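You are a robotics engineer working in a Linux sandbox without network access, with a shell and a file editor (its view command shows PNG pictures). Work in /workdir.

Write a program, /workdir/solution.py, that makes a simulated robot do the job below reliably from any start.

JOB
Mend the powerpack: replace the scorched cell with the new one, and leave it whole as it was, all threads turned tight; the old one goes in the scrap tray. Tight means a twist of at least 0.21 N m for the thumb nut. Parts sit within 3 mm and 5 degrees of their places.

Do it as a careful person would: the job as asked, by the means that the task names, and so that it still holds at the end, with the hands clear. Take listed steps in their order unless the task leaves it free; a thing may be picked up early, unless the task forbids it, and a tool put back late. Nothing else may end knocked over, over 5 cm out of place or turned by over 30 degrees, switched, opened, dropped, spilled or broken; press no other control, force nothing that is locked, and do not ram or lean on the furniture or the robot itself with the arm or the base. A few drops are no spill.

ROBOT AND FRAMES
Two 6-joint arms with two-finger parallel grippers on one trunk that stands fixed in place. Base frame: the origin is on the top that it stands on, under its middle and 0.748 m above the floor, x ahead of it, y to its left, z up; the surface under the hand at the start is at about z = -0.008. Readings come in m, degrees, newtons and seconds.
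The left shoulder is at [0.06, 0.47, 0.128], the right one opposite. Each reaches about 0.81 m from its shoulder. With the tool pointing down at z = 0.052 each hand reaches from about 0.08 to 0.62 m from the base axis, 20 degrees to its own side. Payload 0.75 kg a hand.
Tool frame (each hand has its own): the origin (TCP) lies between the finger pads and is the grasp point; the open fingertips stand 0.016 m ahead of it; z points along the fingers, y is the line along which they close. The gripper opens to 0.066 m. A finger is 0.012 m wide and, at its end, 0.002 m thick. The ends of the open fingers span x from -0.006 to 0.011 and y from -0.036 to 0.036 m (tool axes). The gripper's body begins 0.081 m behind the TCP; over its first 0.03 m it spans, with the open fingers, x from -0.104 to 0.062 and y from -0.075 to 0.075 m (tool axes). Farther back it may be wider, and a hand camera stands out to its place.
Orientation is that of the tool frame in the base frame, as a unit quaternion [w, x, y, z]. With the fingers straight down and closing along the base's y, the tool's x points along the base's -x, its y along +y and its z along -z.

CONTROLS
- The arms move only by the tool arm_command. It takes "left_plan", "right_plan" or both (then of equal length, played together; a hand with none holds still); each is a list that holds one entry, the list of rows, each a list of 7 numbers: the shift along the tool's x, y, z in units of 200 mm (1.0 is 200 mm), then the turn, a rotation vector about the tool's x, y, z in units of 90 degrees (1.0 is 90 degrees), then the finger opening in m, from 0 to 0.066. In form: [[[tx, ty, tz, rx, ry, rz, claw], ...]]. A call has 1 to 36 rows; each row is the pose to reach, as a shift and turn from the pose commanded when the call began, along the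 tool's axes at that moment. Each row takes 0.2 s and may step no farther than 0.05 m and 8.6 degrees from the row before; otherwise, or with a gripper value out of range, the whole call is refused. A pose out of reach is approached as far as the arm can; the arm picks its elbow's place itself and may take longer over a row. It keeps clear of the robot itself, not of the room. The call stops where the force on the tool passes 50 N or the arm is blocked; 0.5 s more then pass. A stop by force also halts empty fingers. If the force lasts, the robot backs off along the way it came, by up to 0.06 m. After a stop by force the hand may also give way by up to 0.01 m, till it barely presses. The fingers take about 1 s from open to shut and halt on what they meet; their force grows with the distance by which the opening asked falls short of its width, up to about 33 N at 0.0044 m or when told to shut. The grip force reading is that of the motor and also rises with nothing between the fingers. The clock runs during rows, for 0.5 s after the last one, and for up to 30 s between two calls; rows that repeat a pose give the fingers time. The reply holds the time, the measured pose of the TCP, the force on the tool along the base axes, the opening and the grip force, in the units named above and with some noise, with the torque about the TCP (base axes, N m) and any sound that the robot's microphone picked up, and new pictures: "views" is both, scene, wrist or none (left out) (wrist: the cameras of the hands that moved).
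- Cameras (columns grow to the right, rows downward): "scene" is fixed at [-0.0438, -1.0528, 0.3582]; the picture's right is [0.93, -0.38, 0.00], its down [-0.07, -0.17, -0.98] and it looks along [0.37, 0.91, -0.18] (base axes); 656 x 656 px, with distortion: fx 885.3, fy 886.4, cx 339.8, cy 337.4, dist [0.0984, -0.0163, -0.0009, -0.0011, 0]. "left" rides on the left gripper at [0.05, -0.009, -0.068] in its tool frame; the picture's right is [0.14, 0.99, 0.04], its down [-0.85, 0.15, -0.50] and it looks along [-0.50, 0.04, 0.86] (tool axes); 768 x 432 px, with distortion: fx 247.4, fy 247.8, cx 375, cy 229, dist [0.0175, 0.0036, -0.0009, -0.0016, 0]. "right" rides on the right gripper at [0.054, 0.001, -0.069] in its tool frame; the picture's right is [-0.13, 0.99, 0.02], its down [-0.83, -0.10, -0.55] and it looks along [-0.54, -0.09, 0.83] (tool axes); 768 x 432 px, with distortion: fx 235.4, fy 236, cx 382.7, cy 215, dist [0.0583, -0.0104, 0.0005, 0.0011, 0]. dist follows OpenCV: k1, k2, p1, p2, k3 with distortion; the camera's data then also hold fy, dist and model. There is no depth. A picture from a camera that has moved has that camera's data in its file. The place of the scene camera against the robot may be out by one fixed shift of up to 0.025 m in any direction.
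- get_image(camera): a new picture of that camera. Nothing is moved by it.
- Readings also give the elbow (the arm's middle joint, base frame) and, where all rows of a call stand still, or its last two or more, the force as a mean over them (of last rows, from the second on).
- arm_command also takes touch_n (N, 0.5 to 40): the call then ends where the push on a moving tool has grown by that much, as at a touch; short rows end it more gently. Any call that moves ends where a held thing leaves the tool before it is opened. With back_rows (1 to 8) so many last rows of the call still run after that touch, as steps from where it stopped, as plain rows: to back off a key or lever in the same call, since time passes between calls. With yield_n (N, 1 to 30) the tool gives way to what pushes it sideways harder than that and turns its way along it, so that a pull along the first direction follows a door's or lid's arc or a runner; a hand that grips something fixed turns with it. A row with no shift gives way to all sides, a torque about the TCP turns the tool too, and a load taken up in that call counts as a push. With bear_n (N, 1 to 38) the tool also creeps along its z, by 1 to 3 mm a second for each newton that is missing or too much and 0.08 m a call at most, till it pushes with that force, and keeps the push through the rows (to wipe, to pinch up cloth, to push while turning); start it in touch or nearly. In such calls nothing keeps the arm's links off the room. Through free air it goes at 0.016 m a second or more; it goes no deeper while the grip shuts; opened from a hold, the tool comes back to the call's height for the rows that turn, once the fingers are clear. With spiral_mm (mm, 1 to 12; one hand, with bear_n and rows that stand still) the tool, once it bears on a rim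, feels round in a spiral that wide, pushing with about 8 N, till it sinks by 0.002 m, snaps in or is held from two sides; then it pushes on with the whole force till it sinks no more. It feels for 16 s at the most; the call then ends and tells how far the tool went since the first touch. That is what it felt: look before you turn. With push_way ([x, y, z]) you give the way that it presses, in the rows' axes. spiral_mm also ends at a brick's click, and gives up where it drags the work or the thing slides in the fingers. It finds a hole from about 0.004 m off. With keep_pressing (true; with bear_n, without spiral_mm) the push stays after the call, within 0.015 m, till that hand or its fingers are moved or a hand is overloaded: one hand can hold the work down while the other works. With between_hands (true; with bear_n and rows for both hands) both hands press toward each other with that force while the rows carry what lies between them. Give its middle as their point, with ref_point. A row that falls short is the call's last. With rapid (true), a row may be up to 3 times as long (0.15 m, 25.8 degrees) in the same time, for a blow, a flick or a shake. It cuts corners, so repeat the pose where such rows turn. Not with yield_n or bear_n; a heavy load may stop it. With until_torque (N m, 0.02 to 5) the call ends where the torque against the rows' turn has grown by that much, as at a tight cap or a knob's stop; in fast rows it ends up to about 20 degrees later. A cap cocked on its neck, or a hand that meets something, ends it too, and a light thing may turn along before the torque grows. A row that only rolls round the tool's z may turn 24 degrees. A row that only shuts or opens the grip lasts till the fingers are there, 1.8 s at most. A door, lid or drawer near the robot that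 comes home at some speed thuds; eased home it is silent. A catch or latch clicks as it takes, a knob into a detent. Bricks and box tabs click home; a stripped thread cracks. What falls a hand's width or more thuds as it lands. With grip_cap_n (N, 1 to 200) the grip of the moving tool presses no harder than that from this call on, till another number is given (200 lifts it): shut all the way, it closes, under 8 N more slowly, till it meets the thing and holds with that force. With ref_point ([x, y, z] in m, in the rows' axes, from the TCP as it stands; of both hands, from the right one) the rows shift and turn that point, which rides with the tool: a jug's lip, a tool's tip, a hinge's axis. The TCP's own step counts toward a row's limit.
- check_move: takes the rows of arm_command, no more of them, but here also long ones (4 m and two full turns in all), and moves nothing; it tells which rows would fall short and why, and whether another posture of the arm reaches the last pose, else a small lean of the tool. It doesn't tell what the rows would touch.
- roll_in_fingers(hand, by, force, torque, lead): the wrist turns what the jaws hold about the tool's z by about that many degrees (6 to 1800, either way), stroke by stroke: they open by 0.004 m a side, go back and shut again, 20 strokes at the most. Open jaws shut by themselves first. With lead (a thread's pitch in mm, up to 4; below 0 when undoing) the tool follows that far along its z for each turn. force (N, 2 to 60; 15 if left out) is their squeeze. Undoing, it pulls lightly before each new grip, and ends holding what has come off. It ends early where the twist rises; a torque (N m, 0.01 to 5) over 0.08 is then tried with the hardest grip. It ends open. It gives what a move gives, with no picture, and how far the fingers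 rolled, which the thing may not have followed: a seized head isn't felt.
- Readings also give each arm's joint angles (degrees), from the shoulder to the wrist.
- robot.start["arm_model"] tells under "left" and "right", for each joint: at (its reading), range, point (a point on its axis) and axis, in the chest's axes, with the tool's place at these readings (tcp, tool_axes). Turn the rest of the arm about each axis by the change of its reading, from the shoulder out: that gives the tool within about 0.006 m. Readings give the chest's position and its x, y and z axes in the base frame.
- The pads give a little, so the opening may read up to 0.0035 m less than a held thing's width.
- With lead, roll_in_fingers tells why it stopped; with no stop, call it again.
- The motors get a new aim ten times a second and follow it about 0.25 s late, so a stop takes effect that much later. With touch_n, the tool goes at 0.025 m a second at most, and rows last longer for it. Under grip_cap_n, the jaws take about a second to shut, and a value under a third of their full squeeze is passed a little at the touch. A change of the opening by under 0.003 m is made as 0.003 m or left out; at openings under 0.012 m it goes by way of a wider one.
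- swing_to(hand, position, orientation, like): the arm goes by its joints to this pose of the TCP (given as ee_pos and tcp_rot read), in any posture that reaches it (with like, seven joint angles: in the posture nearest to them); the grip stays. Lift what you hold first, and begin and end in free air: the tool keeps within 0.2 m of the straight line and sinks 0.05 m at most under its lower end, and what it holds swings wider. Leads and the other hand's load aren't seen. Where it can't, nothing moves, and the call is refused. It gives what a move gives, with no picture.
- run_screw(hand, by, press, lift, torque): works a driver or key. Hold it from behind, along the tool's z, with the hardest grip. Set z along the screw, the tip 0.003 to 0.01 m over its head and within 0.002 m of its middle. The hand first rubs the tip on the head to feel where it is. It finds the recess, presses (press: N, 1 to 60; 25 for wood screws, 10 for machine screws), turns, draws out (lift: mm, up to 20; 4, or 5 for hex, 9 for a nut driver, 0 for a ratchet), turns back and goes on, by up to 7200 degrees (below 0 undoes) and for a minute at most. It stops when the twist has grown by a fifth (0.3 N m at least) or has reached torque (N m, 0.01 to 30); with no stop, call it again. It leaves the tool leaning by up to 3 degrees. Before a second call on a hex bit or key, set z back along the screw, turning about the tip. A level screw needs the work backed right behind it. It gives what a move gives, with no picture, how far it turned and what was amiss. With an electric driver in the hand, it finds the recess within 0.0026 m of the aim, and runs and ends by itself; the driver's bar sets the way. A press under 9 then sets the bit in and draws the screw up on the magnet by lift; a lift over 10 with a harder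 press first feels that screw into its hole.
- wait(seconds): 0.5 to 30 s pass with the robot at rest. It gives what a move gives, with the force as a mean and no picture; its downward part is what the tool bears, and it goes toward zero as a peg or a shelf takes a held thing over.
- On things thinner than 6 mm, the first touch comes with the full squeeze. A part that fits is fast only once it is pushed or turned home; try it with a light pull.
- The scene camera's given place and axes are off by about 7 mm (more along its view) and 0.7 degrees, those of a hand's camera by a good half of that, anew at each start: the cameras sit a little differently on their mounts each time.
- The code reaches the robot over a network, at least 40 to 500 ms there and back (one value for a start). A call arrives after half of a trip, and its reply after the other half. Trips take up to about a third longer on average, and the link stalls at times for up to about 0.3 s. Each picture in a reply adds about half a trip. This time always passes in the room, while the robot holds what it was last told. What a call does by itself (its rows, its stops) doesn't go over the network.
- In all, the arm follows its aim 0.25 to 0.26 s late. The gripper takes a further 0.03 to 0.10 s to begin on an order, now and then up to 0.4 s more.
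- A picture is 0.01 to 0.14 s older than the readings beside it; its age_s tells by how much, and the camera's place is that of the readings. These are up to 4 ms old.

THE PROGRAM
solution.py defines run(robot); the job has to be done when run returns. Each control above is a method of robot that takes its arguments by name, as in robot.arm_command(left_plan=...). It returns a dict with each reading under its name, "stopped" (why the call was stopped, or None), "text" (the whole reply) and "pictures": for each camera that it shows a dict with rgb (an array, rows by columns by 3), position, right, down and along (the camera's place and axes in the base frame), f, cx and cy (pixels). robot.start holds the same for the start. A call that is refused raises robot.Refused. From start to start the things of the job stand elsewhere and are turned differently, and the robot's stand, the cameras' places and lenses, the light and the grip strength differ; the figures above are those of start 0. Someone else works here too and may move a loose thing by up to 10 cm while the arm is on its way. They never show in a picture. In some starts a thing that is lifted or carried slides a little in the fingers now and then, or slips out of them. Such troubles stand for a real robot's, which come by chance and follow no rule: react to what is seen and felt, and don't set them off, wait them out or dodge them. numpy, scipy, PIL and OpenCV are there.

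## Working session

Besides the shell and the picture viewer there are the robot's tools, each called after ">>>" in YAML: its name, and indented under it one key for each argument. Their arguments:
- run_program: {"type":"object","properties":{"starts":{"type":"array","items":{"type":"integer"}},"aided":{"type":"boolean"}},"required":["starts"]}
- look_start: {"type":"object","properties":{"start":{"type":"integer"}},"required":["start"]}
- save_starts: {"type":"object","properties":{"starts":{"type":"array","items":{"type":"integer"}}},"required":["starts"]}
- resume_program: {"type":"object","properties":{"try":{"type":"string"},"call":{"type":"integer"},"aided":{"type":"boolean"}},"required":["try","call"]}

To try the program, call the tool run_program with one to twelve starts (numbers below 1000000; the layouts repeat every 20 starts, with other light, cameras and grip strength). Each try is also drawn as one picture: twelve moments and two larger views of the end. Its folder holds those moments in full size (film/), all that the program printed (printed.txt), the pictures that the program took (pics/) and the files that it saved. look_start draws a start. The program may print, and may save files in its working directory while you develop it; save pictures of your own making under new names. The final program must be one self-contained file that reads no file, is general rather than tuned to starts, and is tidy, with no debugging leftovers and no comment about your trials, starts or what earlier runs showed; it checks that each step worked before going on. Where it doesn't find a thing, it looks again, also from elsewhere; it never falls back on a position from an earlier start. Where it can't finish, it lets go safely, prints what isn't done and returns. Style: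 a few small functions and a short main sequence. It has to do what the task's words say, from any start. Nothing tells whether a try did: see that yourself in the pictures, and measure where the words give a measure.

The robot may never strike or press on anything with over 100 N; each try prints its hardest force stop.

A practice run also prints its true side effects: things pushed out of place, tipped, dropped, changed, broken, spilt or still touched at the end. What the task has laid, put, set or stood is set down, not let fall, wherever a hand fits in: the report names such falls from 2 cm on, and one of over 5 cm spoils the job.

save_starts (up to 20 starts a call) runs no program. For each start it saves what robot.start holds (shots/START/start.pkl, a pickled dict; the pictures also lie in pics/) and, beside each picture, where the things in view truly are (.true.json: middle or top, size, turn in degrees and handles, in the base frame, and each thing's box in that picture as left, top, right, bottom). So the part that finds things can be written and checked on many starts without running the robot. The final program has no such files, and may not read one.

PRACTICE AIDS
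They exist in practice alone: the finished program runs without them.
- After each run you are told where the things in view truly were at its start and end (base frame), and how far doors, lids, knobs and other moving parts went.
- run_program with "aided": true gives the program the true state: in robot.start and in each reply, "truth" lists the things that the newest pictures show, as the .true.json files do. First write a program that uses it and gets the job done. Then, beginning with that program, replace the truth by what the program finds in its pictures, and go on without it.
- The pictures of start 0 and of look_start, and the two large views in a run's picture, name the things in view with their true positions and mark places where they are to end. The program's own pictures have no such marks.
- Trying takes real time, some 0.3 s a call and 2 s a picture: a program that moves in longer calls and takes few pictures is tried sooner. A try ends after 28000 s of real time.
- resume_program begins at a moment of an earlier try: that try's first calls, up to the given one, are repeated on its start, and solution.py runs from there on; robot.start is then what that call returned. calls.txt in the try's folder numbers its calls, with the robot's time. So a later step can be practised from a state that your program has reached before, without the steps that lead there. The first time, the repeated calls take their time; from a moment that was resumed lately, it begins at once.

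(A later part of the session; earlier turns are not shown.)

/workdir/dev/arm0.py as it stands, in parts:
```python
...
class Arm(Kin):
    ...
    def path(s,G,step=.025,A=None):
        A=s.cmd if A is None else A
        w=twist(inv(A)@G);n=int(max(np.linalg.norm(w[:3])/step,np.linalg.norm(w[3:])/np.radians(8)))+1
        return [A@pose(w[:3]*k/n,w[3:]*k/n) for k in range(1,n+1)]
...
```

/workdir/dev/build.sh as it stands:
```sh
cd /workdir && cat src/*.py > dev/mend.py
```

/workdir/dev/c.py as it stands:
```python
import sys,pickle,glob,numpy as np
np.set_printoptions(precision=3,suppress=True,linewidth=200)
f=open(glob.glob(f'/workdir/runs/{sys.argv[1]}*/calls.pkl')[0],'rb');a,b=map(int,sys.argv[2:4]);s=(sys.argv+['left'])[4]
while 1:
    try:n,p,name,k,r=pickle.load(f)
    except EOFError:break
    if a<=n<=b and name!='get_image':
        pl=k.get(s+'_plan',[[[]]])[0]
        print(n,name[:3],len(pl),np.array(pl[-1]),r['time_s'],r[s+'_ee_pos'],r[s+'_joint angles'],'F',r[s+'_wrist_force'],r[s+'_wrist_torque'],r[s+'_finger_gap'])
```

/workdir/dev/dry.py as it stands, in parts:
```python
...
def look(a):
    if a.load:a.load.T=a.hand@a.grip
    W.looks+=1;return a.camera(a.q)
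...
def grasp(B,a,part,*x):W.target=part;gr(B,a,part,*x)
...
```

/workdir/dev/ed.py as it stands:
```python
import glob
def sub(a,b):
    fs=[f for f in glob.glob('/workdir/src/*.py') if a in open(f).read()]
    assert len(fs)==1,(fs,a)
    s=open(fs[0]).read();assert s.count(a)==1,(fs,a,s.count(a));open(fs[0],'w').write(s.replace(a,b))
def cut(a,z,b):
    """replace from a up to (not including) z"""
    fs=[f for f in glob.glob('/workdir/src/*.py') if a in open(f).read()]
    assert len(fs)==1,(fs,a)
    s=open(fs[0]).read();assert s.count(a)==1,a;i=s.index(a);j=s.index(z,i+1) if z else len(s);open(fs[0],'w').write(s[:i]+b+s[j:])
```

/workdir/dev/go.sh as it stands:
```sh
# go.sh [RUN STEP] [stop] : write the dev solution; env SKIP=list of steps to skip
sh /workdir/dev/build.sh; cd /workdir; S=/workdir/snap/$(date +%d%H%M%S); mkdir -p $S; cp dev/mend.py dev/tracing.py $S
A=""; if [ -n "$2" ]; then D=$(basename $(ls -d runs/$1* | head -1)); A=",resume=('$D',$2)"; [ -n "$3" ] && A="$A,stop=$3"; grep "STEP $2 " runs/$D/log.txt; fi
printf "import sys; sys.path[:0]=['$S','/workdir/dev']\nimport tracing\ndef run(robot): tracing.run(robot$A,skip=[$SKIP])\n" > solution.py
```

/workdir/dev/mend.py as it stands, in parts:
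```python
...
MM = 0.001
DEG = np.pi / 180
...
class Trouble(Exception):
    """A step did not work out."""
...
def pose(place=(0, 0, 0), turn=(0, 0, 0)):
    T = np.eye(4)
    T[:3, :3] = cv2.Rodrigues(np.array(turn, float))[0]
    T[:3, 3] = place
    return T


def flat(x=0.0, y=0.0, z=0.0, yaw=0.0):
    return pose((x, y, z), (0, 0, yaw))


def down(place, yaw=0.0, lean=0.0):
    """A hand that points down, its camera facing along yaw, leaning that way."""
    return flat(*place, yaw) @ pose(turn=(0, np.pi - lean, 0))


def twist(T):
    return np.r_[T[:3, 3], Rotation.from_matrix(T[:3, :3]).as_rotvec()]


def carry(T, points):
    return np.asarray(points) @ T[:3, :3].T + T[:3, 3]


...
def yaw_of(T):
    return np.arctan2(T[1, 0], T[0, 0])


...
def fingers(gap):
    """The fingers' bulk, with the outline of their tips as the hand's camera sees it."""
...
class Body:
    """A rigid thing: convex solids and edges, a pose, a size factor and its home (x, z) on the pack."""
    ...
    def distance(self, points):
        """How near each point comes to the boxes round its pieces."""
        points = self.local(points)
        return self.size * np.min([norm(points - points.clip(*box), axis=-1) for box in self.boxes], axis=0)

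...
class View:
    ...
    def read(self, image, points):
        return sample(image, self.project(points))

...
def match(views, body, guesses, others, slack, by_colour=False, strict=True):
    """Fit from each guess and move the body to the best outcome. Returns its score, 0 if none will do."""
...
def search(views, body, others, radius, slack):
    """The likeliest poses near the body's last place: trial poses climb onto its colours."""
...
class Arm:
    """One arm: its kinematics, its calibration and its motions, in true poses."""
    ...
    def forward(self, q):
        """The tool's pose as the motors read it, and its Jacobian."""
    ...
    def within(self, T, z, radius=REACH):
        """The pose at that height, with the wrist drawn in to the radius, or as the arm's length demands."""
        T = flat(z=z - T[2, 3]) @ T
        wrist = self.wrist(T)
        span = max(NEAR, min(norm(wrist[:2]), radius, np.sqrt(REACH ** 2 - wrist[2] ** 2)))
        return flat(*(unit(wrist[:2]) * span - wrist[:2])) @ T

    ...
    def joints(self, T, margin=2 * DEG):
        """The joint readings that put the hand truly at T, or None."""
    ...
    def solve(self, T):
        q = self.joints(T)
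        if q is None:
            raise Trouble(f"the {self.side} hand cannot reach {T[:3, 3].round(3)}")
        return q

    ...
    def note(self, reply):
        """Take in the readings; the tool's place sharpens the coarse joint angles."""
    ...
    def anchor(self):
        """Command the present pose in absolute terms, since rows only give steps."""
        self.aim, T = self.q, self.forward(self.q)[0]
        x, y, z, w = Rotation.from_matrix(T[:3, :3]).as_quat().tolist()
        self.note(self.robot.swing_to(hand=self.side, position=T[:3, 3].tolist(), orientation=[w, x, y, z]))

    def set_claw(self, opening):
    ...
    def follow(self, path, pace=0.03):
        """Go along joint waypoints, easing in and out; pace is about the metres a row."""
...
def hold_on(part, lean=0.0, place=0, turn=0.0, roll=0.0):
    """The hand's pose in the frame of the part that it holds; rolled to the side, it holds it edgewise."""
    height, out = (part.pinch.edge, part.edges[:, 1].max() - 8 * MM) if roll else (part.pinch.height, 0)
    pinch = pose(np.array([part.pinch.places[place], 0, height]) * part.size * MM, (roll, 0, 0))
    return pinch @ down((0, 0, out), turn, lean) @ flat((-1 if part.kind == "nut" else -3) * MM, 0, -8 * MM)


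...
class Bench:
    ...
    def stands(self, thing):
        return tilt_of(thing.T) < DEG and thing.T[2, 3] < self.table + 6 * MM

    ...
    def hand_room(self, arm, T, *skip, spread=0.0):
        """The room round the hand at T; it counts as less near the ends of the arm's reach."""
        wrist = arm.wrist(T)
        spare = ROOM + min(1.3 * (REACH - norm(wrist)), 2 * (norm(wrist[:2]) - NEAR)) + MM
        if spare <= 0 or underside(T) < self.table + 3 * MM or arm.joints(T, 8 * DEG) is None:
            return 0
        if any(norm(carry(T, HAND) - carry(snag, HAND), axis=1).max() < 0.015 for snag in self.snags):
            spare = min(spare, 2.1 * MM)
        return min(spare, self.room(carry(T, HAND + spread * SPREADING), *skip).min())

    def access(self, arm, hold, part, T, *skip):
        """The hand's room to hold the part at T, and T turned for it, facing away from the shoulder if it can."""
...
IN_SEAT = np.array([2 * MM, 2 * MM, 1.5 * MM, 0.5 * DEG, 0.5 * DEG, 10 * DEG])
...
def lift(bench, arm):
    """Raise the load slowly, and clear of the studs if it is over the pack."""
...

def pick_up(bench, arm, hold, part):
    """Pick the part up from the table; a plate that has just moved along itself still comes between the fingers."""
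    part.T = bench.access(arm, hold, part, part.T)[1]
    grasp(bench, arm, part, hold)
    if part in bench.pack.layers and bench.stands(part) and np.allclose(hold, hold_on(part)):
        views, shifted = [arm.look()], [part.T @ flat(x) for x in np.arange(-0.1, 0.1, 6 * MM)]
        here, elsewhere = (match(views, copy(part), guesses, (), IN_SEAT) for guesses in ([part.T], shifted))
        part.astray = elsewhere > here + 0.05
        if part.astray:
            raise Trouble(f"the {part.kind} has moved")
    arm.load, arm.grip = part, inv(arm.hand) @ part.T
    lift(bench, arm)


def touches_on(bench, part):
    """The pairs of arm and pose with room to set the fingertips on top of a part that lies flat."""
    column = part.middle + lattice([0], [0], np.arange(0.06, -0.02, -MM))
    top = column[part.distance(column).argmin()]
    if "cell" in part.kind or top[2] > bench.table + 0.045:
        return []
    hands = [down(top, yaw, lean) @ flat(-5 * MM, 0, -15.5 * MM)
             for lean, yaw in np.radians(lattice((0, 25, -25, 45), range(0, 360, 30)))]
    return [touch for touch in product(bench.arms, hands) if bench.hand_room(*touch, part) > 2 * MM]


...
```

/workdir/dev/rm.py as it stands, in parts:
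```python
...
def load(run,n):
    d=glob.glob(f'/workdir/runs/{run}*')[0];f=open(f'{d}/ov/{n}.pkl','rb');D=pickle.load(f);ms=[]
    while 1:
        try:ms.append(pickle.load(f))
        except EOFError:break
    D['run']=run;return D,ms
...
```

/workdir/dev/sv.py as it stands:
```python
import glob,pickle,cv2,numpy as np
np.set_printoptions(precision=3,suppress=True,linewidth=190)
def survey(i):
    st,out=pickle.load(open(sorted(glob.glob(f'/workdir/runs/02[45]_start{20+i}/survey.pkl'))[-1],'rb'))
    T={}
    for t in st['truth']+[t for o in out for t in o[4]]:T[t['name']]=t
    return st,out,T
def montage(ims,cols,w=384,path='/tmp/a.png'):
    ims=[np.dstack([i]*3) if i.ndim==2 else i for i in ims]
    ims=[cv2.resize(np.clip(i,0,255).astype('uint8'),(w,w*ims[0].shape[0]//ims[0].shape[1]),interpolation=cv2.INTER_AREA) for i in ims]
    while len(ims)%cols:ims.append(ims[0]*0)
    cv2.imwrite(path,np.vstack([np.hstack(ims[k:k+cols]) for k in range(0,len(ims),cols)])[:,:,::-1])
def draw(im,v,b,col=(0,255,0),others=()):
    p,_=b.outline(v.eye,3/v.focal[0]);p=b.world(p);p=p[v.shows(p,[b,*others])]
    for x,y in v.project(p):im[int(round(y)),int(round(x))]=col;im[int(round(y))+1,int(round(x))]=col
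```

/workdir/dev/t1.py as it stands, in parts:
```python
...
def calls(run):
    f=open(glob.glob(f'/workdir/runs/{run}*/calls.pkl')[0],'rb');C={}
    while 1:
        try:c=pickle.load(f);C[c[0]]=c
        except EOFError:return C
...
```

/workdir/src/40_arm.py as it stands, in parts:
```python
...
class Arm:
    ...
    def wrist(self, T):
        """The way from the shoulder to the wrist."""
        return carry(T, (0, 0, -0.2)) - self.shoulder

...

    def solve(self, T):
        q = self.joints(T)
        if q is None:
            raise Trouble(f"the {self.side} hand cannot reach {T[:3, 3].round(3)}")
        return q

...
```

```bash
cd /workdir; grep -l "robot's body" runs/*/log.txt; grep -h "robot's body" runs/0[456]*/log.txt | cut -c1-200; python - <<'E'
import glob,re,numpy as np
for f in sorted(glob.glob('/workdir/runs/06*/log.txt')):
    T=open(f).read();o=[]
    for S in T.split('=== STEP')[1:]:
        k=int(S.split()[0])
        for m in re.findall(r'spot \[ *(\S+) +(\S+)',S):
            p=np.array(m,float)
            if k in (9,10) or np.linalg.norm(p)<230:o.append(f'{k}:({p[0]:.0f},{p[1]:.0f})')
    print(f[14:-8],int(f[14:-8].split('start')[1])%20,*o)
E
cd dev; python c.py 068_start173 268 273
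```

```text
runs/068_start173/log.txt
[270 p66] arm_command  right hand out of reach, approached as far as the arm can: row 10 (row 10: the arm would meet the robot's body; short by 0.007 m and 1.0 degrees)
060_start87 7
061_start87 7
062_start101 1 8:(60,220) 10:(540,490) 10:(88,114) 10:(88,114) 10:(360,230)
062_start102 2 8:(40,220) 9:(420,70) 10:(72,136) 10:(320,210)
062_start103 3 7:(100,140) 8:(180,-30) 9:(180,80) 9:(367,-320) 9:(180,80) 10:(180,80)
062_start105 5 8:(140,-30) 9:(340,70)
062_start108 8
062_start111 11 7:(60,220) 9:(280,140) 9:(280,140) 10:(340,270)
062_start114 14 9:(260,150) 10:(167,220) 10:(400,330)
062_start117 17 7:(100,120) 10:(200,190) 10:(580,523) 10:(460,240)
063_start120 0 7:(160,150) 8:(180,70) 9:(280,20) 10:(380,320)
063_start124 4 8:(160,150)
063_start126 6 10:(280,200)
063_start127 7 8:(60,220) 9:(100,170)
063_start129 9 8:(160,140) 9:(400,70)
063_start130 10 8:(60,140) 9:(280,40) 10:(280,350)
063_start132 12 10:(360,100)
063_start133 13 9:(60,170)
064_start141 1 8:(60,220) 10:(540,490)
064_start142 2 8:(40,220) 9:(400,80)
064_start143 3 7:(100,140) 8:(180,-30) 9:(180,80) 10:(180,80)
064_start145 5 8:(140,-30) 9:(320,80)
064_start148 8 8:(40,150) 10:(220,-30)
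064_start151 11 8:(60,220) 9:(280,140) 10:(320,230)
064_start154 14 9:(420,30)
064_start155 15 6:(60,220) 7:(160,-40) 10:(80,160)
065_start155 15
066_start156 16 9:(420,70) 10:(420,70)
066_start157 17 7:(100,120) 10:(200,190)
066_start158 18 9:(80,180) 10:(80,180)
066_start159 19 9:(220,160)
066_start160 0 7:(140,160) 8:(180,90) 9:(280,40) 10:(380,320)
066_start164 4 8:(160,140)
066_start166 6 8:(40,220) 10:(120,70)
066_start167 7 8:(60,220) 9:(100,170)
067_start157 17
068_start169 9 9:(420,70)
068_start170 10 8:(80,150) 9:(140,90) 10:(280,350)
068_start171 11 8:(60,220) 9:(320,130) 10:(540,490)
068_start172 12 10:(360,60)
068_start173 13 9:(60,170) 9:(60,150)
068_start175 15 7:(160,-40) 10:(60,180)
068_start177 17 7:(60,140) 10:(200,190)
068_start181 1 8:(60,220) 10:(360,160)
268 arm 1 [] 916.1 [0.3085, 0.4692, 0.2949] [-0.1, -18.9, 0.0, 96.7, 0.3, 103.3, -0.2] F [7.5, -1.1, 5.7] [0.0, 0.04, 0.0] 0.0655
269 arm 1 [] 919.0 [0.3085, 0.4692, 0.2949] [-0.1, -18.9, 0.0, 96.7, 0.3, 103.3, -0.2] F [7.8, 0.2, 6.5] [-0.01, 0.03, 0.0] 0.0655
270 arm 1 [] 922.0 [0.3085, 0.4692, 0.2949] [-0.1, -18.9, 0.0, 96.7, 0.3, 103.3, -0.2] F [8.5, -0.5, 5.7] [-0.03, 0.04, 0.02] 0.0655
271 swi 1 [] 926.6 [0.3085, 0.4692, 0.2949] [-0.1, -18.9, 0.0, 96.7, 0.3, 103.3, -0.2] F [7.4, -0.4, 5.7] [0.02, 0.04, 0.0] 0.0655
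272 arm 1 [] 935.1 [0.3085, 0.4692, 0.2949] [-0.1, -18.9, 0.0, 96.7, 0.3, 103.3, -0.2] F [8.3, -1.1, 5.1] [0.02, 0.06, 0.04] 0.0655
273 arm 1 [] 942.8 [0.3085, 0.4692, 0.2949] [-0.1, -18.9, 0.0, 96.7, 0.3, 103.3, -0.2] F [7.5, -0.3, 5.6] [-0.02, 0.04, -0.01] 0.0655
```

```bash
cd /workdir/dev; cat rm.py; cat c.py; cat > t_mast.py <<'E'
import glob,re,pickle,numpy as np,mend as M
np.set_printoptions(precision=0,suppress=True,linewidth=200)
for run,p in (('068_start173',(60,170)),('068_start173',(60,150)),('063_start133',(60,170)),('066_start158',(80,180)),('063_start127',(100,170)),('068_start170',(140,90)),('064_start155',(80,160)),('068_start175',(60,180)),('066_start166',(120,70))):
    B=pickle.load(open(f'/workdir/runs/{run}/state9.pkl','rb'))[2];B.snags=[]
    c=M.Body('cell',size=B.pack.size);a=B.right;h=M.hold_on(c,a.lean)
    g,T=B.access(a,h,c,M.flat(p[0]/1e3,p[1]/1e3,B.table));H=T@h
    P=M.carry(M.pose(-a.errors[6:9])@H,M.HAND);q=a.joints(H);F=a.forward(q)[0]
    P=M.carry(F,M.HAND);r=np.linalg.norm(P[:,:2],axis=1);k=r.argmin()
    print(run,p,round(g*1e3),'yaw',round(np.degrees(M.yaw_of(T))),'nearest',P[k]*1e3,round(r[k]*1e3),'wrist',M.carry(F,(0,0,-.2))*1e3,'q',np.degrees(q))
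E
python t_mast.py
```

```text
"""offline re-match harness"""
import sys,os
from sv import *
import mend
from mend import *
np.set_printoptions(precision=1)
NAMES={'pack':'base','old cell':'scorch'}
def load(run,n):
    d=glob.glob(f'/workdir/runs/{run}*')[0];f=open(f'{d}/ov/{n}.pkl','rb');D=pickle.load(f);ms=[]
    while 1:
        try:ms.append(pickle.load(f))
        except EOFError:break
    D['run']=run;return D,ms
def mkview(D,tab=1):
    v=View(dict(D['pic'],rgb=cv2.imdecode(D['png'],1)),D['T']);v.q,v.gap,v.truth,v.hand=D['q'],D['gap'],D['truth'],D['hand']
    v.blinds=[Body('fingers',D['hand'],pieces=fingers(D['gap'])[0])]
    if tab:
        key=D['run'],D['side']
        if D.get('table') is None and key not in TAB:
            r={'030':'028','033':'032'}.get(D['run'],D['run']);TAB[key]=table_colour([mkview(d,0) for d,_ in[load(r,n) for n in range(1,19)] if d['side']==D['side']])
        v.table=TAB[key] if D.get('table') is None else D['table']
    return v
TAB={}
def fresh(b):
    if b.kind=='pack':b.stack(b.parts)
    else:b.shape(SHAPES[b.kind])
def matches(run,kinds):
    d=glob.glob(f'/workdir/runs/{run}*')[0]
    for n in sorted(int(os.path.basename(p)[:-4]) for p in glob.glob(d+'/ov/*.pkl')):
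        D,ms=load(run,n)
        for m in ms:
            if m[0].kind in kinds:yield n,mkview(D),m
def tru(v,b):
    ts=[t for t in v.truth if NAMES.get(b.kind,b.kind) in t['name']]
    return min(ts,key=lambda t:norm(t['centre'][:2]-b.T[:2,3])) if ts else None
def err(v,b):
    t=tru(v,b)
    return np.full(3,np.nan) if t is None else (carry(b.T,(0,0,HEIGHT[b.kind]*b.size/2e3))-t['centre'])*1e3
HEIGHT={'pack':129.5,'cell':65,'old cell':65,'nut':16.5,'bar':8,'pad':10,'board':13,'hood':99,'handle':34,'tray':29}
def state(run,k):
    S=pickle.load(open(glob.glob(f'/workdir/runs/{run}*')[0]+f'/state{k}.pkl','rb'));B=S[2]
    for b in B.things+B.pack.parts:fresh(b)
    for a in B.arms:a.limits[4,0]=8*DEG
    B.fixtures=[Body("mast",pose(B.right.errors[6:9]/2))]+[Body("arm's foot",flat(*(arm.shoulder+arm.errors[6:9])[:2])) for arm in B.arms]
    return S
def recarve(run):
    n,p,B=state(run,1);B.carve([mkview(load(run,k)[0]) for k in range(1,p+1)]);return B.clutter.astype('float32')
def cmap(B,extra=()):
    H=(B.clutter<0).sum(2)
    im=cv2.applyColorMap(np.clip(H*16,0,255).astype('uint8'),cv2.COLORMAP_JET)[:,:,::-1]
    im=cv2.resize(im,None,fx=6,fy=6,interpolation=cv2.INTER_NEAREST).copy()
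    def px(p):return int((p[1]-AXES[1][0])/VOXEL*6+3),int((p[0]-AXES[0][0])/VOXEL*6+3)
    for t in B.things+list(extra):
        c=t.world(t.filling((2,2,1),0))[[0,1,3,2]];cv2.polylines(im,[np.array([px(x) for x in c])],True,(255,255,255) if t in B.things else (255,0,255),1)
    return im[::-1,::-1]
def modernise(B):
    if not hasattr(B,'snags'):B.snags=[]
    n=len(AXES[1])-B.clutter.shape[1]
    if n:B.clutter=np.pad(B.clutter,((0,0),(0,n),(0,0)),mode='edge')
    g=B.open_ground()
    for b in B.things+B.pack.parts:
        if b.kind not in('pack','tray'):b.ground=g
    return B
import sys,pickle,glob,numpy as np
np.set_printoptions(precision=3,suppress=True,linewidth=200)
f=open(glob.glob(f'/workdir/runs/{sys.argv[1]}*/calls.pkl')[0],'rb');a,b=map(int,sys.argv[2:4]);s=(sys.argv+['left'])[4]
while 1:
    try:n,p,name,k,r=pickle.load(f)
    except EOFError:break
    if a<=n<=b and name!='get_image':
        pl=k.get(s+'_plan',[[[]]])[0]
        print(n,name[:3],len(pl),np.array(pl[-1]),r['time_s'],r[s+'_ee_pos'],r[s+'_joint angles'],'F',r[s+'_wrist_force'],r[s+'_wrist_torque'],r[s+'_finger_gap'])
068_start173 (60, 170) 25 yaw 60 nearest [ 22.  44. 231.] 49 wrist [ 14.  96. 228.] q [ 95.  51.  47. -16.  62.  42.]
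068_start173 (60, 150) 22 yaw 60 nearest [ 22.  23. 231.] 32 wrist [ 14.  76. 228.] q [ 95.  46.  58. -17.  57.  44.]
063_start133 (60, 170) 27 yaw 60 nearest [ 24.  43. 230.] 49 wrist [ 15.  96. 227.] q [ 94.  51.  47. -16.  62.  42.]
066_start158 (80, 180) 30 yaw 80 nearest [ -1.  56. 239.] 56 wrist [ 39.  91. 239.] q [92. 49. 49. -8. 55. 12.]
063_start127 (100, 170) 22 yaw 80 nearest [ 50.  55. 235.] 74 wrist [ 90.  90. 232.] q [87. 49. 51. -3. 56.  6.]
068_start170 (140, 90) 31 yaw 20 nearest [ 42.  14. 240.] 44 wrist [ 66.  61. 237.] q [ 89.  41.  64. -23.  66.  75.]
064_start155 (80, 160) 16 yaw 40 nearest [ -0.  55. 229.] 55 wrist [  9. 108. 227.] q [ 95.  55.  39. -23.  71.  61.]
068_start175 (60, 180) 35 yaw 80 nearest [ -4.  67. 229.] 67 wrist [ 39.  99. 227.] q [92. 52. 46. -8. 58. 16.]
066_start166 (120, 70) 28 yaw 120 nearest [ 52.  23. 126.] 57 wrist [151.  -4. 230.] q [ 79.  30.  85.  20.  47. -52.]
```

```bash
cd /workdir/dev; python c.py 068_start173 268 273 right; python c.py 068_start173 311 314 right; grep -n "STEP 9" -A22 ../runs/063_start133/log.txt | cut -c1-140 | tail -9; python - <<'E'
import pickle,glob,numpy as np
np.set_printoptions(precision=3,suppress=True,linewidth=200)
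for d in sorted(glob.glob('/workdir/runs/06[2-8]*')):
    try:f=open(d+'/calls.pkl','rb')
    except: continue
    best={'left':(0,),'right':(0,)}
    while 1:
        try:n,p,name,k,r=pickle.load(f)
        except EOFError:break
        for s in best:
            if s+'_joint angles' in r:
                q=r[s+'_joint angles']
                if q[0]>best[s][0] and q[1]>25:best[s]=(q[0],n,q,r[s+'_elbow'])
    print(d[14:],*[ (s,b) for s,b in best.items() if b[0]>88])
E
```

```text
268 arm 3 [ 0.016 -0.02   0.03   0.006  0.005 -0.     0.033] 916.1 [0.0561, 0.1715, 0.0874] [95.6, 49.3, 0.0, 43.4, -19.0, 66.1, 50.2] F [-1.3, 3.9, 4.1] [-0.3, 0.08, -0.1] 0.033
269 arm 10 [-0.046  0.015 -0.085 -0.01  -0.017  0.001  0.033] 919.0 [0.058, 0.1724, 0.0903] [95.6, 49.3, 0.0, 43.1, -19.5, 66.1, 50.4] F [-0.6, 15.7, 2.5] [-0.3, -0.05, -0.11] 0.033
270 arm 15 [ 0.143 -0.032  0.222  0.034  0.037 -0.016  0.033] 922.0 [0.0577, 0.171, 0.075] [95.7, 50.6, 0.0, 43.3, -19.6, 66.1, 50.3] F [0.7, -2.2, 2.4] [-0.21, -0.13, -0.03] 0.033
271 swi 1 [] 926.6 [0.0597, 0.1687, 0.065] [95.5, 51.1, 0.0, 44.0, 160.5, -65.8, -129.6] F [2.3, -13.4, -0.2] [0.21, -0.02, 0.09] 0.033
272 arm 36 [-0.16  -0.02  -0.362 -0.019 -0.022  0.014  0.033] 935.1 [0.0583, 0.1641, 0.1205] [95.6, 47.6, 0.0, 40.1, -18.6, 71.7, 48.4] F [-2.3, 19.9, 0.8] [0.29, 0.14, 0.14] 0.033
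273 arm 34 [ 0.371 -2.528 -0.236  0.098  0.319  0.171  0.033] 942.8 [0.3912, -0.2273, 0.1224] [36.6, 12.8, 0.0, 93.8, -0.7, 73.8, 3.4] F [1.7, 1.2, 4.3] [-0.15, 0.28, -0.02] 0.033
311 arm 10 [-0.001 -0.001 -0.     0.001 -0.001 -0.001  0.033] 1094.3 [0.0594, 0.15, 0.0863] [94.8, 41.5, 0.0, 58.3, -17.9, 57.4, 46.4] F [-0.1, 1.2, -2.1] [0.14, 0.09, 0.07] 0.033
312 arm 14 [ 0.136 -0.031  0.209  0.03   0.04  -0.013  0.033] 1098.1 [0.0594, 0.1464, 0.0514] [94.9, 44.6, 0.0, 58.6, -17.9, 57.3, 46.6] F [0.4, -8.2, 1.3] [0.31, -0.01, 0.09] 0.033
313 arm 4 [ 0.016 -0.003  0.027  0.004  0.005 -0.002  0.033] 1099.8 [0.0598, 0.1455, 0.0447] [94.9, 45.2, 0.0, 58.6, -18.1, 57.2, 46.6] F [0.6, -5.9, 1.0] [0.19, -0.04, 0.1] 0.033
314 arm 3 [-0.037  0.009 -0.067 -0.01  -0.013  0.004  0.   ] 1101.7 [0.0597, 0.1452, 0.0446] [94.9, 45.2, 0.0, 58.6, -18.0, 57.3, 46.6] F [-1.3, 15.0, 0.3] [-0.3, -0.08, -0.08] 0.0155
183-[262 p63]    match old cell 0.63 c0.93 d [ 0.8 -0.1  0.2 -0.3  0.1  0. ] err[1.6 0.1 4.3] tilt0 
184-[262 p63]   check_load x1.1 z6.7 pitch0.2
185-[262 p63]  > lay  left [ 60.  170.   -4.6   0.    0.  -20. ] t843
186-[264 p64]    match old cell 0.66 c0.93 d [-0.2 -0.1  0.6 -0.2 -0.4 -0. ] err[3.  1.  4.8] tilt8 
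187-[264 p64]   check_load x1.5 z6.2 pitch0.5
188-[265 p64]   > set_down left [ 60.  170.   -4.6   0.    0.  -20. ] 0.012 t851
189-[266 p64]    dip [ 0.9  0.   0.1  0.2 -0.1  0.3] lag1.22
190-[267 p64]  > locate  left old cell t857
191-[270 p65]   match old cell 0.67 c0.83 d [ 0.1  0.  -0.1  0.  -0.1 -1.5] err[1.9 0.5 2.6] tilt0 
062_start101
062_start102
062_start103
062_start105
062_start108
062_start111
062_start114
062_start117
063_start120
063_start124
063_start126 ('left', (90.7, 291, [90.7, 33.8, 0.0, 41.9, 1.8, 102.9, 159.4], [0.057, 0.2531, 0.344]))
063_start127
063_start129
063_start130
063_start132
063_start133 ('right', (94.7, 272, [94.7, 47.1, 0.0, 46.7, -16.5, 62.3, 41.6], [0.039, -0.211, 0.2891]))
064_start141
064_start142
064_start143
064_start145
064_start148
064_start151
064_start154
064_start155
065_start155
066_start156
066_start157
066_start158 ('right', (92.5, 279, [92.5, 46.6, 0.0, 52.4, -8.4, 54.1, 13.8], [0.0489, -0.211, 0.2911]))
066_start159
066_start160
066_start164
066_start166 ('left', (90.6, 272, [90.6, 34.1, 0.0, 41.4, 1.9, 103.3, 159.0], [0.058, 0.2518, 0.3429]))
066_start167
067_start157
068_start169
068_start170 ('right', (90.0, 286, [90.0, 39.5, 0.0, 59.2, -23.5, 72.5, 83.8], [0.06, -0.2331, 0.3222]))
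068_start171
068_start172
068_start173 ('right', (95.7, 266, [95.7, 49.2, 0.0, 42.6, -18.6, 66.2, 49.9], [0.034, -0.205, 0.2791]))
068_start175 ('right', (92.4, 304, [92.4, 53.7, 0.0, 42.1, -8.5, 61.0, 16.1], [0.049, -0.193, 0.258]))
068_start177
068_start181
```

```bash
cd /workdir; cat > solution.py <<'E'
import sys; sys.path[:0]=['/workdir/dev']
import mend as M,numpy as np,pickle,itertools
def run(robot):
    out=[]
    for side in ('right','left'):
        a=M.Arm(robot,side,0);a.anchor();a.follow([a.solve(a.within(a.hand,0.32,0.3)),a.solve(a.parked)])
    for side in ('right','left'):
        a=M.Arm(robot,side,0);a.note(robot.wait(seconds=0.5));a.anchor();o=np.linalg.inv(a.forward(a.aim)[0])
        for r,z,(lean,yaw) in itertools.product((0.3,0.36,0.42,0.48,0.53,0.57),(0.02,0.05,0.12),((0,0),(0,90),(0,-90),(25,0),(25,-45),(25,45),(45,0),(65,0))):
            T=M.down((0,0,z),a.inward*np.radians(yaw),np.radians(lean));w=M.carry(T,(0,0,-0.2))
            T=M.flat(a.shoulder[0]+r-w[0],a.shoulder[1]-w[1])@T;q=a.joints(T)
            if q is None:continue
            rows=[]
            for k in range(70,106):
                q[0]=np.radians(k);rows.append((M.twist(o@a.forward(q)[0])/np.repeat([0.2,np.pi/2],3)).tolist()+[0.03])
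            try:t=robot.check_move(**{side+'_plan':[rows]})['text']
            except robot.Refused as e:t='REFUSED '+str(e)
            out.append((side,r,z,lean,yaw,q.copy(),t))
    pickle.dump(out,open('probe.pkl','wb'))
    print(out[-1][-1][:1500])
E
```

```text
(no output)
```

>>> run_program:
  starts: [173]
  aided: true

```text
start 173: the program ran to its end; ended at 121 s after 250 calls; force stops 0; side effects: none; picture: runs/069_start173/film.png
truly, at the start (base frame, m): powerpack base middle [0.128, 0.121, 0.053], turned -102.0 degrees; cell middle [0.145, -0.073, 0.022], turned 95.0 degrees; pack hood middle [0.128, 0.121, 0.048], turned -102.0 degrees; carrying handle middle [0.128, 0.121, 0.111], turned -102.0 degrees; thumb nut middle [0.145, 0.203, 0.11], turned -102.0 degrees; thumb nut middle [0.111, 0.04, 0.11], turned -102.0 degrees; pack scrap top [0.412, -0.201, -0.005], turned -74.0 degrees; leaflet middle [0.456, 0.143, 0.123], turned -94.0 degrees; scrap tray middle [0.412, -0.201, 0.006], turned -74.0 degrees; mug middle [0.042, -0.241, 0.039], turned -113.0 degrees
truly, at the end (base frame, m): powerpack base middle [0.128, 0.121, 0.053], turned -102.0 degrees; cell middle [0.145, -0.073, 0.022], turned 95.0 degrees; pack hood middle [0.128, 0.121, 0.048], turned -102.0 degrees; carrying handle middle [0.128, 0.121, 0.111], turned -102.0 degrees; thumb nut middle [0.145, 0.203, 0.11], turned -102.0 degrees; thumb nut middle [0.111, 0.04, 0.11], turned -102.0 degrees; pack scrap top [0.412, -0.201, -0.005], turned -74.0 degrees; scrap tray middle [0.412, -0.201, 0.006], turned -74.0 degrees; leaflet middle [0.456, 0.143, 0.123], turned -94.0 degrees; mug middle [0.042, -0.241, 0.039], turned -113.0 degrees
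left hand would fall short: row 26, 27, 28, 29, 30, 31, 32, 33, 34, 35, 36 (row 26: the arm would meet the robot's body; short by 0.015 m and 1.0 degrees; no clear posture reaches the last pose from here; it does with the tool turned by [-29.0, 8.0, 0.0] degrees about the base axes)
```

```bash
cd /workdir/dev; python - <<'E'
import pickle,re,collections,numpy as np
D=pickle.load(open('../runs/069_start173/probe.pkl','rb'))
G=collections.defaultdict(list)
for side,r,z,lean,yaw,q,t in D:
    m=re.search(r'\(row (\d+): ([^;]*)',t)
    G[side,r,z].append(f"{lean}/{yaw}:"+(f"{69+int(m[1])}{'' if 'body' in m[2] else '?'}" if m else ('R' if 'REFUSED' in t else '--')))
for k,v in G.items():print(k,*v)
E
```

```text
('right', 0.3, 0.02) 0/0:-- 0/90:90? 0/-90:-- 25/0:-- 25/-45:-- 25/45:--
('right', 0.3, 0.05) 0/0:-- 0/90:90? 0/-90:-- 25/0:-- 25/-45:-- 25/45:--
('right', 0.3, 0.12) 0/0:-- 0/90:90? 0/-90:-- 25/0:-- 25/-45:-- 25/45:-- 45/0:93
('right', 0.36, 0.02) 0/0:94 0/90:90? 0/-90:-- 25/0:86 25/-45:93 25/45:85
('right', 0.36, 0.05) 0/0:96 0/90:90? 0/-90:-- 25/0:87 25/-45:95 25/45:87
('right', 0.36, 0.12) 0/0:99 0/90:90? 0/-90:-- 25/0:93 25/-45:100 25/45:91 45/0:90
('right', 0.42, 0.02) 0/0:86 0/90:89 0/-90:89 25/0:84 25/-45:91 25/45:79
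('right', 0.42, 0.05) 0/0:88 0/90:90 0/-90:90 25/0:87 25/-45:93 25/45:80
('right', 0.42, 0.12) 0/0:99 0/90:90 0/-90:95 25/0:90 25/-45:96 25/45:85 45/0:90
('right', 0.48, 0.02) 0/0:85 0/90:83 0/-90:88 25/0:91 25/-45:93 25/45:82 45/0:93
('right', 0.48, 0.05) 0/0:87 0/90:85 0/-90:90 25/0:94 25/-45:94 25/45:84 45/0:95
('right', 0.48, 0.12) 0/0:91 0/90:87 0/-90:92 25/0:97 25/-45:97 25/45:88 45/0:98
('right', 0.53, 0.02) 0/0:88 0/90:89 0/-90:89 25/0:95 25/-45:95 25/45:88 45/0:93
('right', 0.53, 0.05) 0/0:90 0/90:90 0/-90:91 25/0:96 25/-45:96 25/45:96 45/0:94
('right', 0.53, 0.12) 0/0:98 0/90:90? 0/-90:95 25/0:98 25/-45:98 25/45:98 45/0:97
('right', 0.57, 0.02) 0/0:95 0/90:90? 0/-90:92 25/0:95 25/-45:95 25/45:95 45/0:93
('right', 0.57, 0.05) 0/0:96 0/90:90? 0/-90:96 25/0:95 25/-45:96 25/45:96 45/0:94
('right', 0.57, 0.12) 0/0:98 0/90:90? 0/-90:98 25/0:97 25/-45:98 25/45:98 45/0:96 65/0:95
('left', 0.3, 0.02) 0/0:-- 0/90:90? 0/-90:-- 25/0:-- 25/-45:-- 25/45:--
('left', 0.3, 0.05) 0/0:-- 0/90:90? 0/-90:-- 25/0:-- 25/-45:-- 25/45:--
('left', 0.3, 0.12) 0/0:-- 0/90:90? 0/-90:-- 25/0:-- 25/-45:-- 25/45:-- 45/0:93
('left', 0.36, 0.02) 0/0:94 0/90:90? 0/-90:-- 25/0:86 25/-45:92 25/45:85
('left', 0.36, 0.05) 0/0:96 0/90:90? 0/-90:-- 25/0:87 25/-45:95 25/45:87
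('left', 0.36, 0.12) 0/0:99 0/90:90? 0/-90:-- 25/0:93 25/-45:100 25/45:90 45/0:90
('left', 0.42, 0.02) 0/0:86 0/90:89 0/-90:89 25/0:84 25/-45:91 25/45:79
('left', 0.42, 0.05) 0/0:88 0/90:90 0/-90:90 25/0:87 25/-45:93 25/45:80
('left', 0.42, 0.12) 0/0:99 0/90:90 0/-90:95 25/0:90 25/-45:97 25/45:85 45/0:90
('left', 0.48, 0.02) 0/0:85 0/90:83 0/-90:88 25/0:93 25/-45:93 25/45:82 45/0:93
('left', 0.48, 0.05) 0/0:87 0/90:85 0/-90:90 25/0:94 25/-45:94 25/45:84 45/0:95
('left', 0.48, 0.12) 0/0:91 0/90:87 0/-90:92 25/0:97 25/-45:97 25/45:88 45/0:98
('left', 0.53, 0.02) 0/0:88 0/90:89 0/-90:89 25/0:95 25/-45:95 25/45:89 45/0:93
('left', 0.53, 0.05) 0/0:91 0/90:90 0/-90:91 25/0:96 25/-45:96 25/45:96 45/0:94
('left', 0.53, 0.12) 0/0:98 0/90:90? 0/-90:95 25/0:98 25/-45:98 25/45:98 45/0:97
('left', 0.57, 0.02) 0/0:95 0/90:90? 0/-90:93 25/0:95 25/-45:95 25/45:95 45/0:93
('left', 0.57, 0.05) 0/0:96 0/90:90? 0/-90:96 25/0:95 25/-45:96 25/45:96 45/0:94
('left', 0.57, 0.12) 0/0:98 0/90:90? 0/-90:98 25/0:97 25/-45:98 25/45:98 45/0:96 65/0:95
```

```bash
cd /workdir/dev; python - <<'E'
import pickle,re,collections,numpy as np,mend as M
np.set_printoptions(precision=0,suppress=True)
D=pickle.load(open('../runs/069_start173/probe.pkl','rb'))
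B=pickle.load(open('../runs/068_start173/state9.pkl','rb'))[2];a=B.right;mast=M.Body('mast')
print(B.fixtures[0].T[:3,3]*1e3,B.right.errors[6:9]*1e3,B.left.errors[6:9]*1e3)
for side,r,z,lean,yaw,q,t in D:
    m=re.search(r'\(row (\d+): ([^;]*)',t)
    if side=='right' and m and 'body' in m[2] and 69+int(m[1])<94:
        q=q.copy();q[0]=np.radians(69+int(m[1]));P=M.carry(a.forward(q)[0],M.HAND);d=mast.distance(P);k=np.linalg.norm(P[:,:2],axis=1).argmin()
        print(r,z,lean,yaw,69+int(m[1]),round(d.min()*1e3),P[d.argmin()]*1e3,'axis',P[k]*1e3)
E
```

```text
[-0. -2.  1.] [-0. -3.  1.] [-0. -0.  0.]
0.3 0.12 45 0 93 0 [ 18. -32. 139.] axis [ 12. -18. 112.]
0.36 0.02 25 0 86 1 [ 31. -27.  78.] axis [ 15. -31. 100.]
0.36 0.02 25 -45 93 0 [ 16. -26. 123.] axis [ 25. -16.  93.]
0.36 0.02 25 45 85 0 [ 19.   9. 150.] axis [  2.  -5. 150.]
0.36 0.05 25 0 87 0 [  8. -32. 130.] axis [ 23. -20.  91.]
0.36 0.05 25 45 87 0 [-31. -22. 180.] axis [  2.   7. 180.]
0.36 0.12 25 0 93 0 [ 16. -24. 161.] axis [ 13.   6. 295.]
0.36 0.12 25 45 91 0 [-62. -30. 250.] axis [-16. -13. 295.]
0.36 0.12 45 0 90 0 [ 18. -29. 169.] axis [ -0.   4. 143.]
0.42 0.02 0 0 86 0 [ 16. -21. 130.] axis [ 16. -21.  97.]
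0.42 0.02 0 90 89 0 [-37. -26. 165.] axis [  3. -27. 115.]
0.42 0.02 0 -90 89 4 [ 51. -31.  35.] axis [  5. -34.  76.]
0.42 0.02 25 0 84 1 [ 31. -29. 109.] axis [34. -0. 86.]
0.42 0.02 25 -45 91 0 [ 20.  24. 116.] axis [  9.  13. 109.]
0.42 0.02 25 45 79 6 [ 53. -36.  51.] axis [ 41. -19.  61.]
0.42 0.05 0 0 88 0 [ 17. -23. 160.] axis [  0. -23. 127.]
0.42 0.05 0 90 90 0 [-44. -28. 195.] axis [ -5. -28. 145.]
0.42 0.05 0 -90 90 0 [ -2. -35. 130.] axis [ 25. -15. 190.]
0.42 0.05 25 0 87 0 [ 10.  14. 160.] axis [  9.  -1. 153.]
0.42 0.05 25 -45 93 0 [ 13.  33. 153.] axis [  5.  -0. 139.]
0.42 0.05 25 45 80 4 [ 33. -19.  91.] axis [ 33. -19.  91.]
0.42 0.12 0 90 90 0 [-44. -28. 215.] axis [ -5. -28. 215.]
0.42 0.12 25 0 90 0 [ -0.   9. 169.] axis [ -0.  -4. 142.]
0.42 0.12 25 45 85 0 [ 10. -10. 161.] axis [ 10.  -8. 139.]
0.42 0.12 45 0 90 0 [ 18.  31. 169.] axis [  1.  -4. 180.]
0.48 0.02 0 0 85 0 [28. 23. 97.] axis [ 25. -10.  97.]
0.48 0.02 0 90 83 0 [ 15.  19. 165.] axis [ 12.  -3. 115.]
0.48 0.02 0 -90 88 0 [ 14.  -3. 100.] axis [14. -3. 76.]
0.48 0.02 25 0 91 0 [ 26.  25. 109.] axis [ 17.   3. 132.]
0.48 0.02 25 -45 93 0 [ -7.  15. 168.] axis [ -7.  15. 168.]
0.48 0.02 25 45 82 0 [ 22.  20. 100.] axis [ 22.  20. 100.]
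0.48 0.02 45 0 93 0 [  2. -31. 151.] axis [  0.  -3. 123.]
0.48 0.05 0 0 87 0 [ 10.  22. 160.] axis [ 10.   5. 160.]
0.48 0.05 0 90 85 0 [ -2.  17. 145.] axis [ -4.  -5. 145.]
0.48 0.05 0 -90 90 0 [ 20.  -5. 106.] axis [ -2.  -5. 106.]
0.48 0.05 25 45 84 0 [ 18.  29. 130.] axis [ 13.   7. 160.]
0.48 0.12 0 0 91 0 [-24.  34. 197.] axis [ -7.   1. 197.]
0.48 0.12 0 90 87 1 [-20.  -7. 215.] axis [ -0.  -8. 215.]
0.48 0.12 0 -90 92 0 [ 18. -31. 156.] axis [  4.  -7. 176.]
0.48 0.12 25 45 88 0 [-29.  13. 200.] axis [  1.   2. 142.]
0.53 0.02 0 0 88 0 [40. 45. 35.] axis [  2.  37. 130.]
0.53 0.02 0 90 89 4 [  4.  39. 165.] axis [  4.  39. 165.]
0.53 0.02 0 -90 89 5 [52. 22. 35.] axis [42.  0. 75.]
0.53 0.02 25 45 88 0 [ 13.  20. 109.] axis [ 13.  20. 109.]
0.53 0.02 45 0 93 0 [ -1.  19. 151.] axis [ -1.  19. 151.]
0.53 0.05 0 0 90 0 [ 18.  35. 160.] axis [ -0.  34. 105.]
0.53 0.05 0 90 90 3 [-44.  38. 195.] axis [ 35.   2. 160.]
0.53 0.05 0 -90 91 0 [ 26.  -1. 105.] axis [ 26.  -1. 105.]
0.57 0.02 0 -90 92 0 [ 18.  24. 130.] axis [ 18.  24. 130.]
0.57 0.02 45 0 93 24 [ -3.  59. 151.] axis [ -3.  59. 151.]
```

```bash
cd /workdir/dev; grep -rn "like" ../src_bak_0*/40_arm.py *.py | grep -v likel | head; python - <<'E'
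from ed import *
sub("or arm.joints(T, 8 * DEG) is None:","or not arm.reaches(T):")
sub("""    def solve(self, T):
""",'''    def reaches(self, T):
        """Whether the hand gets to T with the joints well off their stops and the forearm clear of the mast."""
        q = self.joints(T, 8 * DEG)
        return q is not None and (q[0] < 92.5 * DEG or norm(self.wrist(T)[:2]) < 0.45)

    def solve(self, T):
''')
cut("def pick_up(","def touches_on(",'''def shift_along(view, part):
    """How far along itself a plate lies from where it is thought to be."""
    ghost, shifted = copy(part), [part.T @ flat(x) for x in np.arange(-0.1, 0.1, 6 * MM)]
    here, elsewhere = (match([view], ghost, guesses, (), IN_SEAT) for guesses in ([part.T], shifted))
    return (inv(part.T) @ ghost.T)[0, 3] * (elsewhere > here + 0.05)


def pick_up(bench, arm, hold, part):
    """Pick the part up from the table; a plate that has just moved along itself still comes between the fingers."""
    part.T = bench.access(arm, hold, part, part.T)[1]
    grasp(bench, arm, part, hold)
    if part in bench.pack.layers and bench.stands(part) and np.allclose(hold, hold_on(part)):
        shift = shift_along(arm.look(), part)
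        part.T, part.astray = part.T @ flat(shift), abs(shift) > 6 * MM
        if part.astray:
            raise Trouble(f"the {part.kind} has moved")
    arm.load, arm.grip = part, inv(arm.hand) @ part.T
    lift(bench, arm)


''')
E
sh build.sh; cat > t_along.py <<'E'
import glob,re,numpy as np
for f in sorted(glob.glob('/workdir/runs/06[3-8]*/log.txt')):
    L=open(f).read().split('\n')
    for a,b,c in zip(L,L[1:],L[2:]):
        if 'set_claw' in a and ' match ' in b and ' match ' in c and b.split(']')[0]==c.split(']')[0]:
            s=[float(re.search(r'match \D+ (\S+)',x)[1]) for x in (b,c)]
            if s[1]>s[0]+0.0:print(f[14:-8],'\n ',re.sub(' +',' ',b),'\n ',re.sub(' +',' ',c))
E
python t_along.py; time python dry.py "[13,15]" "[2]" 0 0.03
```

```text
mend.py:446:        alike = (tint.std(2) < 0.045) & (tint.mean(2) > -0.8)
mend.py:447:        return cv2.morphologyEx(alike.astype(np.float32), cv2.MORPH_OPEN, np.ones((5, 5)))
mend.py:489:    """Whether a sound cell's pose has its ends mixed up: its foot is green like its sleeve, its cap is not."""
064_start151 
  [551 p127] match handle 0.56 c1.00 d [-1. -0.6 0.1 -0.1 -0.6 0. ] err[ 0.4 -3.9 3.4] tilt0  
  [551 p127] match handle 0.62 c1.00 d [-10.1 -0.5 -0.1 -0. -0.1 0. ] err[-8.6 -3.9 4. ] tilt0 
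064_start151 
  [572 p134] match handle 0.56 c1.00 d [-0.5 -0.8 -0.1 -0.1 -0.4 0.1] err[ 0.6 -3.9 3.7] tilt0  
  [572 p134] match handle 0.60 c1.00 d [-9.9 -0.8 -0.2 -0.1 -0. 0.1] err[-8.7 -3.9 4.2] tilt0 
064_start154 
  [440 p114] match handle 0.66 c1.00 d [ 0.2 -1.5 -0.1 -0. 0.4 -0. ] err[ 7.2 12.1 1.1] tilt0  
  [440 p114] match handle 0.70 c1.00 d [-0.2 -1.5 -0.1 -0. 0.3 -0. ] err[ 6.8 12.1 1.2] tilt0 
066_start160 
  [495 p117] match handle 0.63 c1.00 d [ 0.8 1.2 -0.7 0. 0.2 0.1] err[ 9.3 -3.4 1.9] tilt0  
  [495 p117] match handle 0.69 c1.00 d [-0.2 1.2 -0.6 -0. -0.1 0.1] err[ 8.3 -3.9 2.2] tilt0 
066_start164 
  [408 p113] match board 0.63 c0.20 d [-0.1 -0.9 -1.1 -0.2 -0.5 0. ] err[-0. 5.8 0.4] tilt0  
  [408 p113] match board 0.65 c0.20 d [ 0.4 -0.9 -1.6 0.1 -0.8 0.1] err[ 0.4 5.8 -0.4] tilt0 
068_start172 
  [415 p103] match board 0.69 c0.66 d [ 1.1 -0. 1.7 0.2 -0.2 -0.1] err[-5.1 9.7 -0.2] tilt0  
  [415 p103] match board 0.70 c0.66 d [ 1.6 0. 1.2 0.1 -0.3 -0.1] err[-4.6 9.7 -0.8] tilt0 
068_start181 
  [459 p118] match handle 0.61 c1.00 d [-2.1 -0.3 -0.3 -0.1 0.3 0.1] err[-0.4 10.8 0.2] tilt0  
  [459 p118] match handle 0.72 c1.00 d [-3.8 -0.2 -0. 0. -0.1 0.1] err[-1.9 9.9 1. ] tilt0 
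068_start181 
  [481 p125] match handle 0.61 c1.00 d [-2.3 0.9 -0.4 -0.1 0.3 0.1] err[-0.9 10.7 0.5] tilt0  
  [481 p125] match handle 0.72 c1.00 d [-3.6 1. -0.1 0. -0.1 0.2] err[-2.2 10.1 1.1] tilt0 
068_start181 
  [503 p132] match handle 0.61 c1.00 d [-2.1 -0.1 -0.3 -0.1 0.4 0.1] err[-0.5 11. 0.1] tilt0  
  [503 p132] match handle 0.72 c1.00 d [-4. -0.1 0.1 -0. -0.1 0.1] err[-2.3 10. 1.1] tilt0 
13 2 ok 24s rows 2246 looks 100 drags 0 least 0 scrap old cell left [116.  62.  56.] [] 2 
15 2 ok 29s rows 2559 looks 96 drags 0 least 3 put on handle left [273.  57.  92.] [] 0 
real	0m53.674s
user	0m53.757s
sys	0m0.096s
```

```bash
cd /workdir/dev; python - <<'E'
from ed import *
sub("""        self.note(self.robot.swing_to(hand=self.side, position=T[:3, 3].tolist(), orientation=[w, x, y, z]))
""","""        self.note(self.robot.swing_to(hand=self.side, position=T[:3, 3].tolist(), orientation=[w, x, y, z],
                                      like=list(self.reply[self.side + "_joint angles"])))
""")
E
python - <<'E'
import pickle
f=open('/workdir/runs/068_start173/calls.pkl','rb')
for i in range(3):
    n,p,name,k,r=pickle.load(f);print(name,type(r.get('left_joint angles')),type(r.get('right_joint angles')))
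S=pickle.load(open(__import__('glob').glob('/workdir/shots/*/start.pkl')[0],'rb'));print(type(S['left_joint angles']),type(S['left_joint angles'][0]))
E
cd ..; sh dev/go.sh; awk 'length>120' dev/mend.py
```

```text
swing_to <class 'list'> <class 'list'>
arm_command <class 'list'> <class 'list'>
swing_to <class 'list'> <class 'list'>
<class 'list'> <class 'float'>
```

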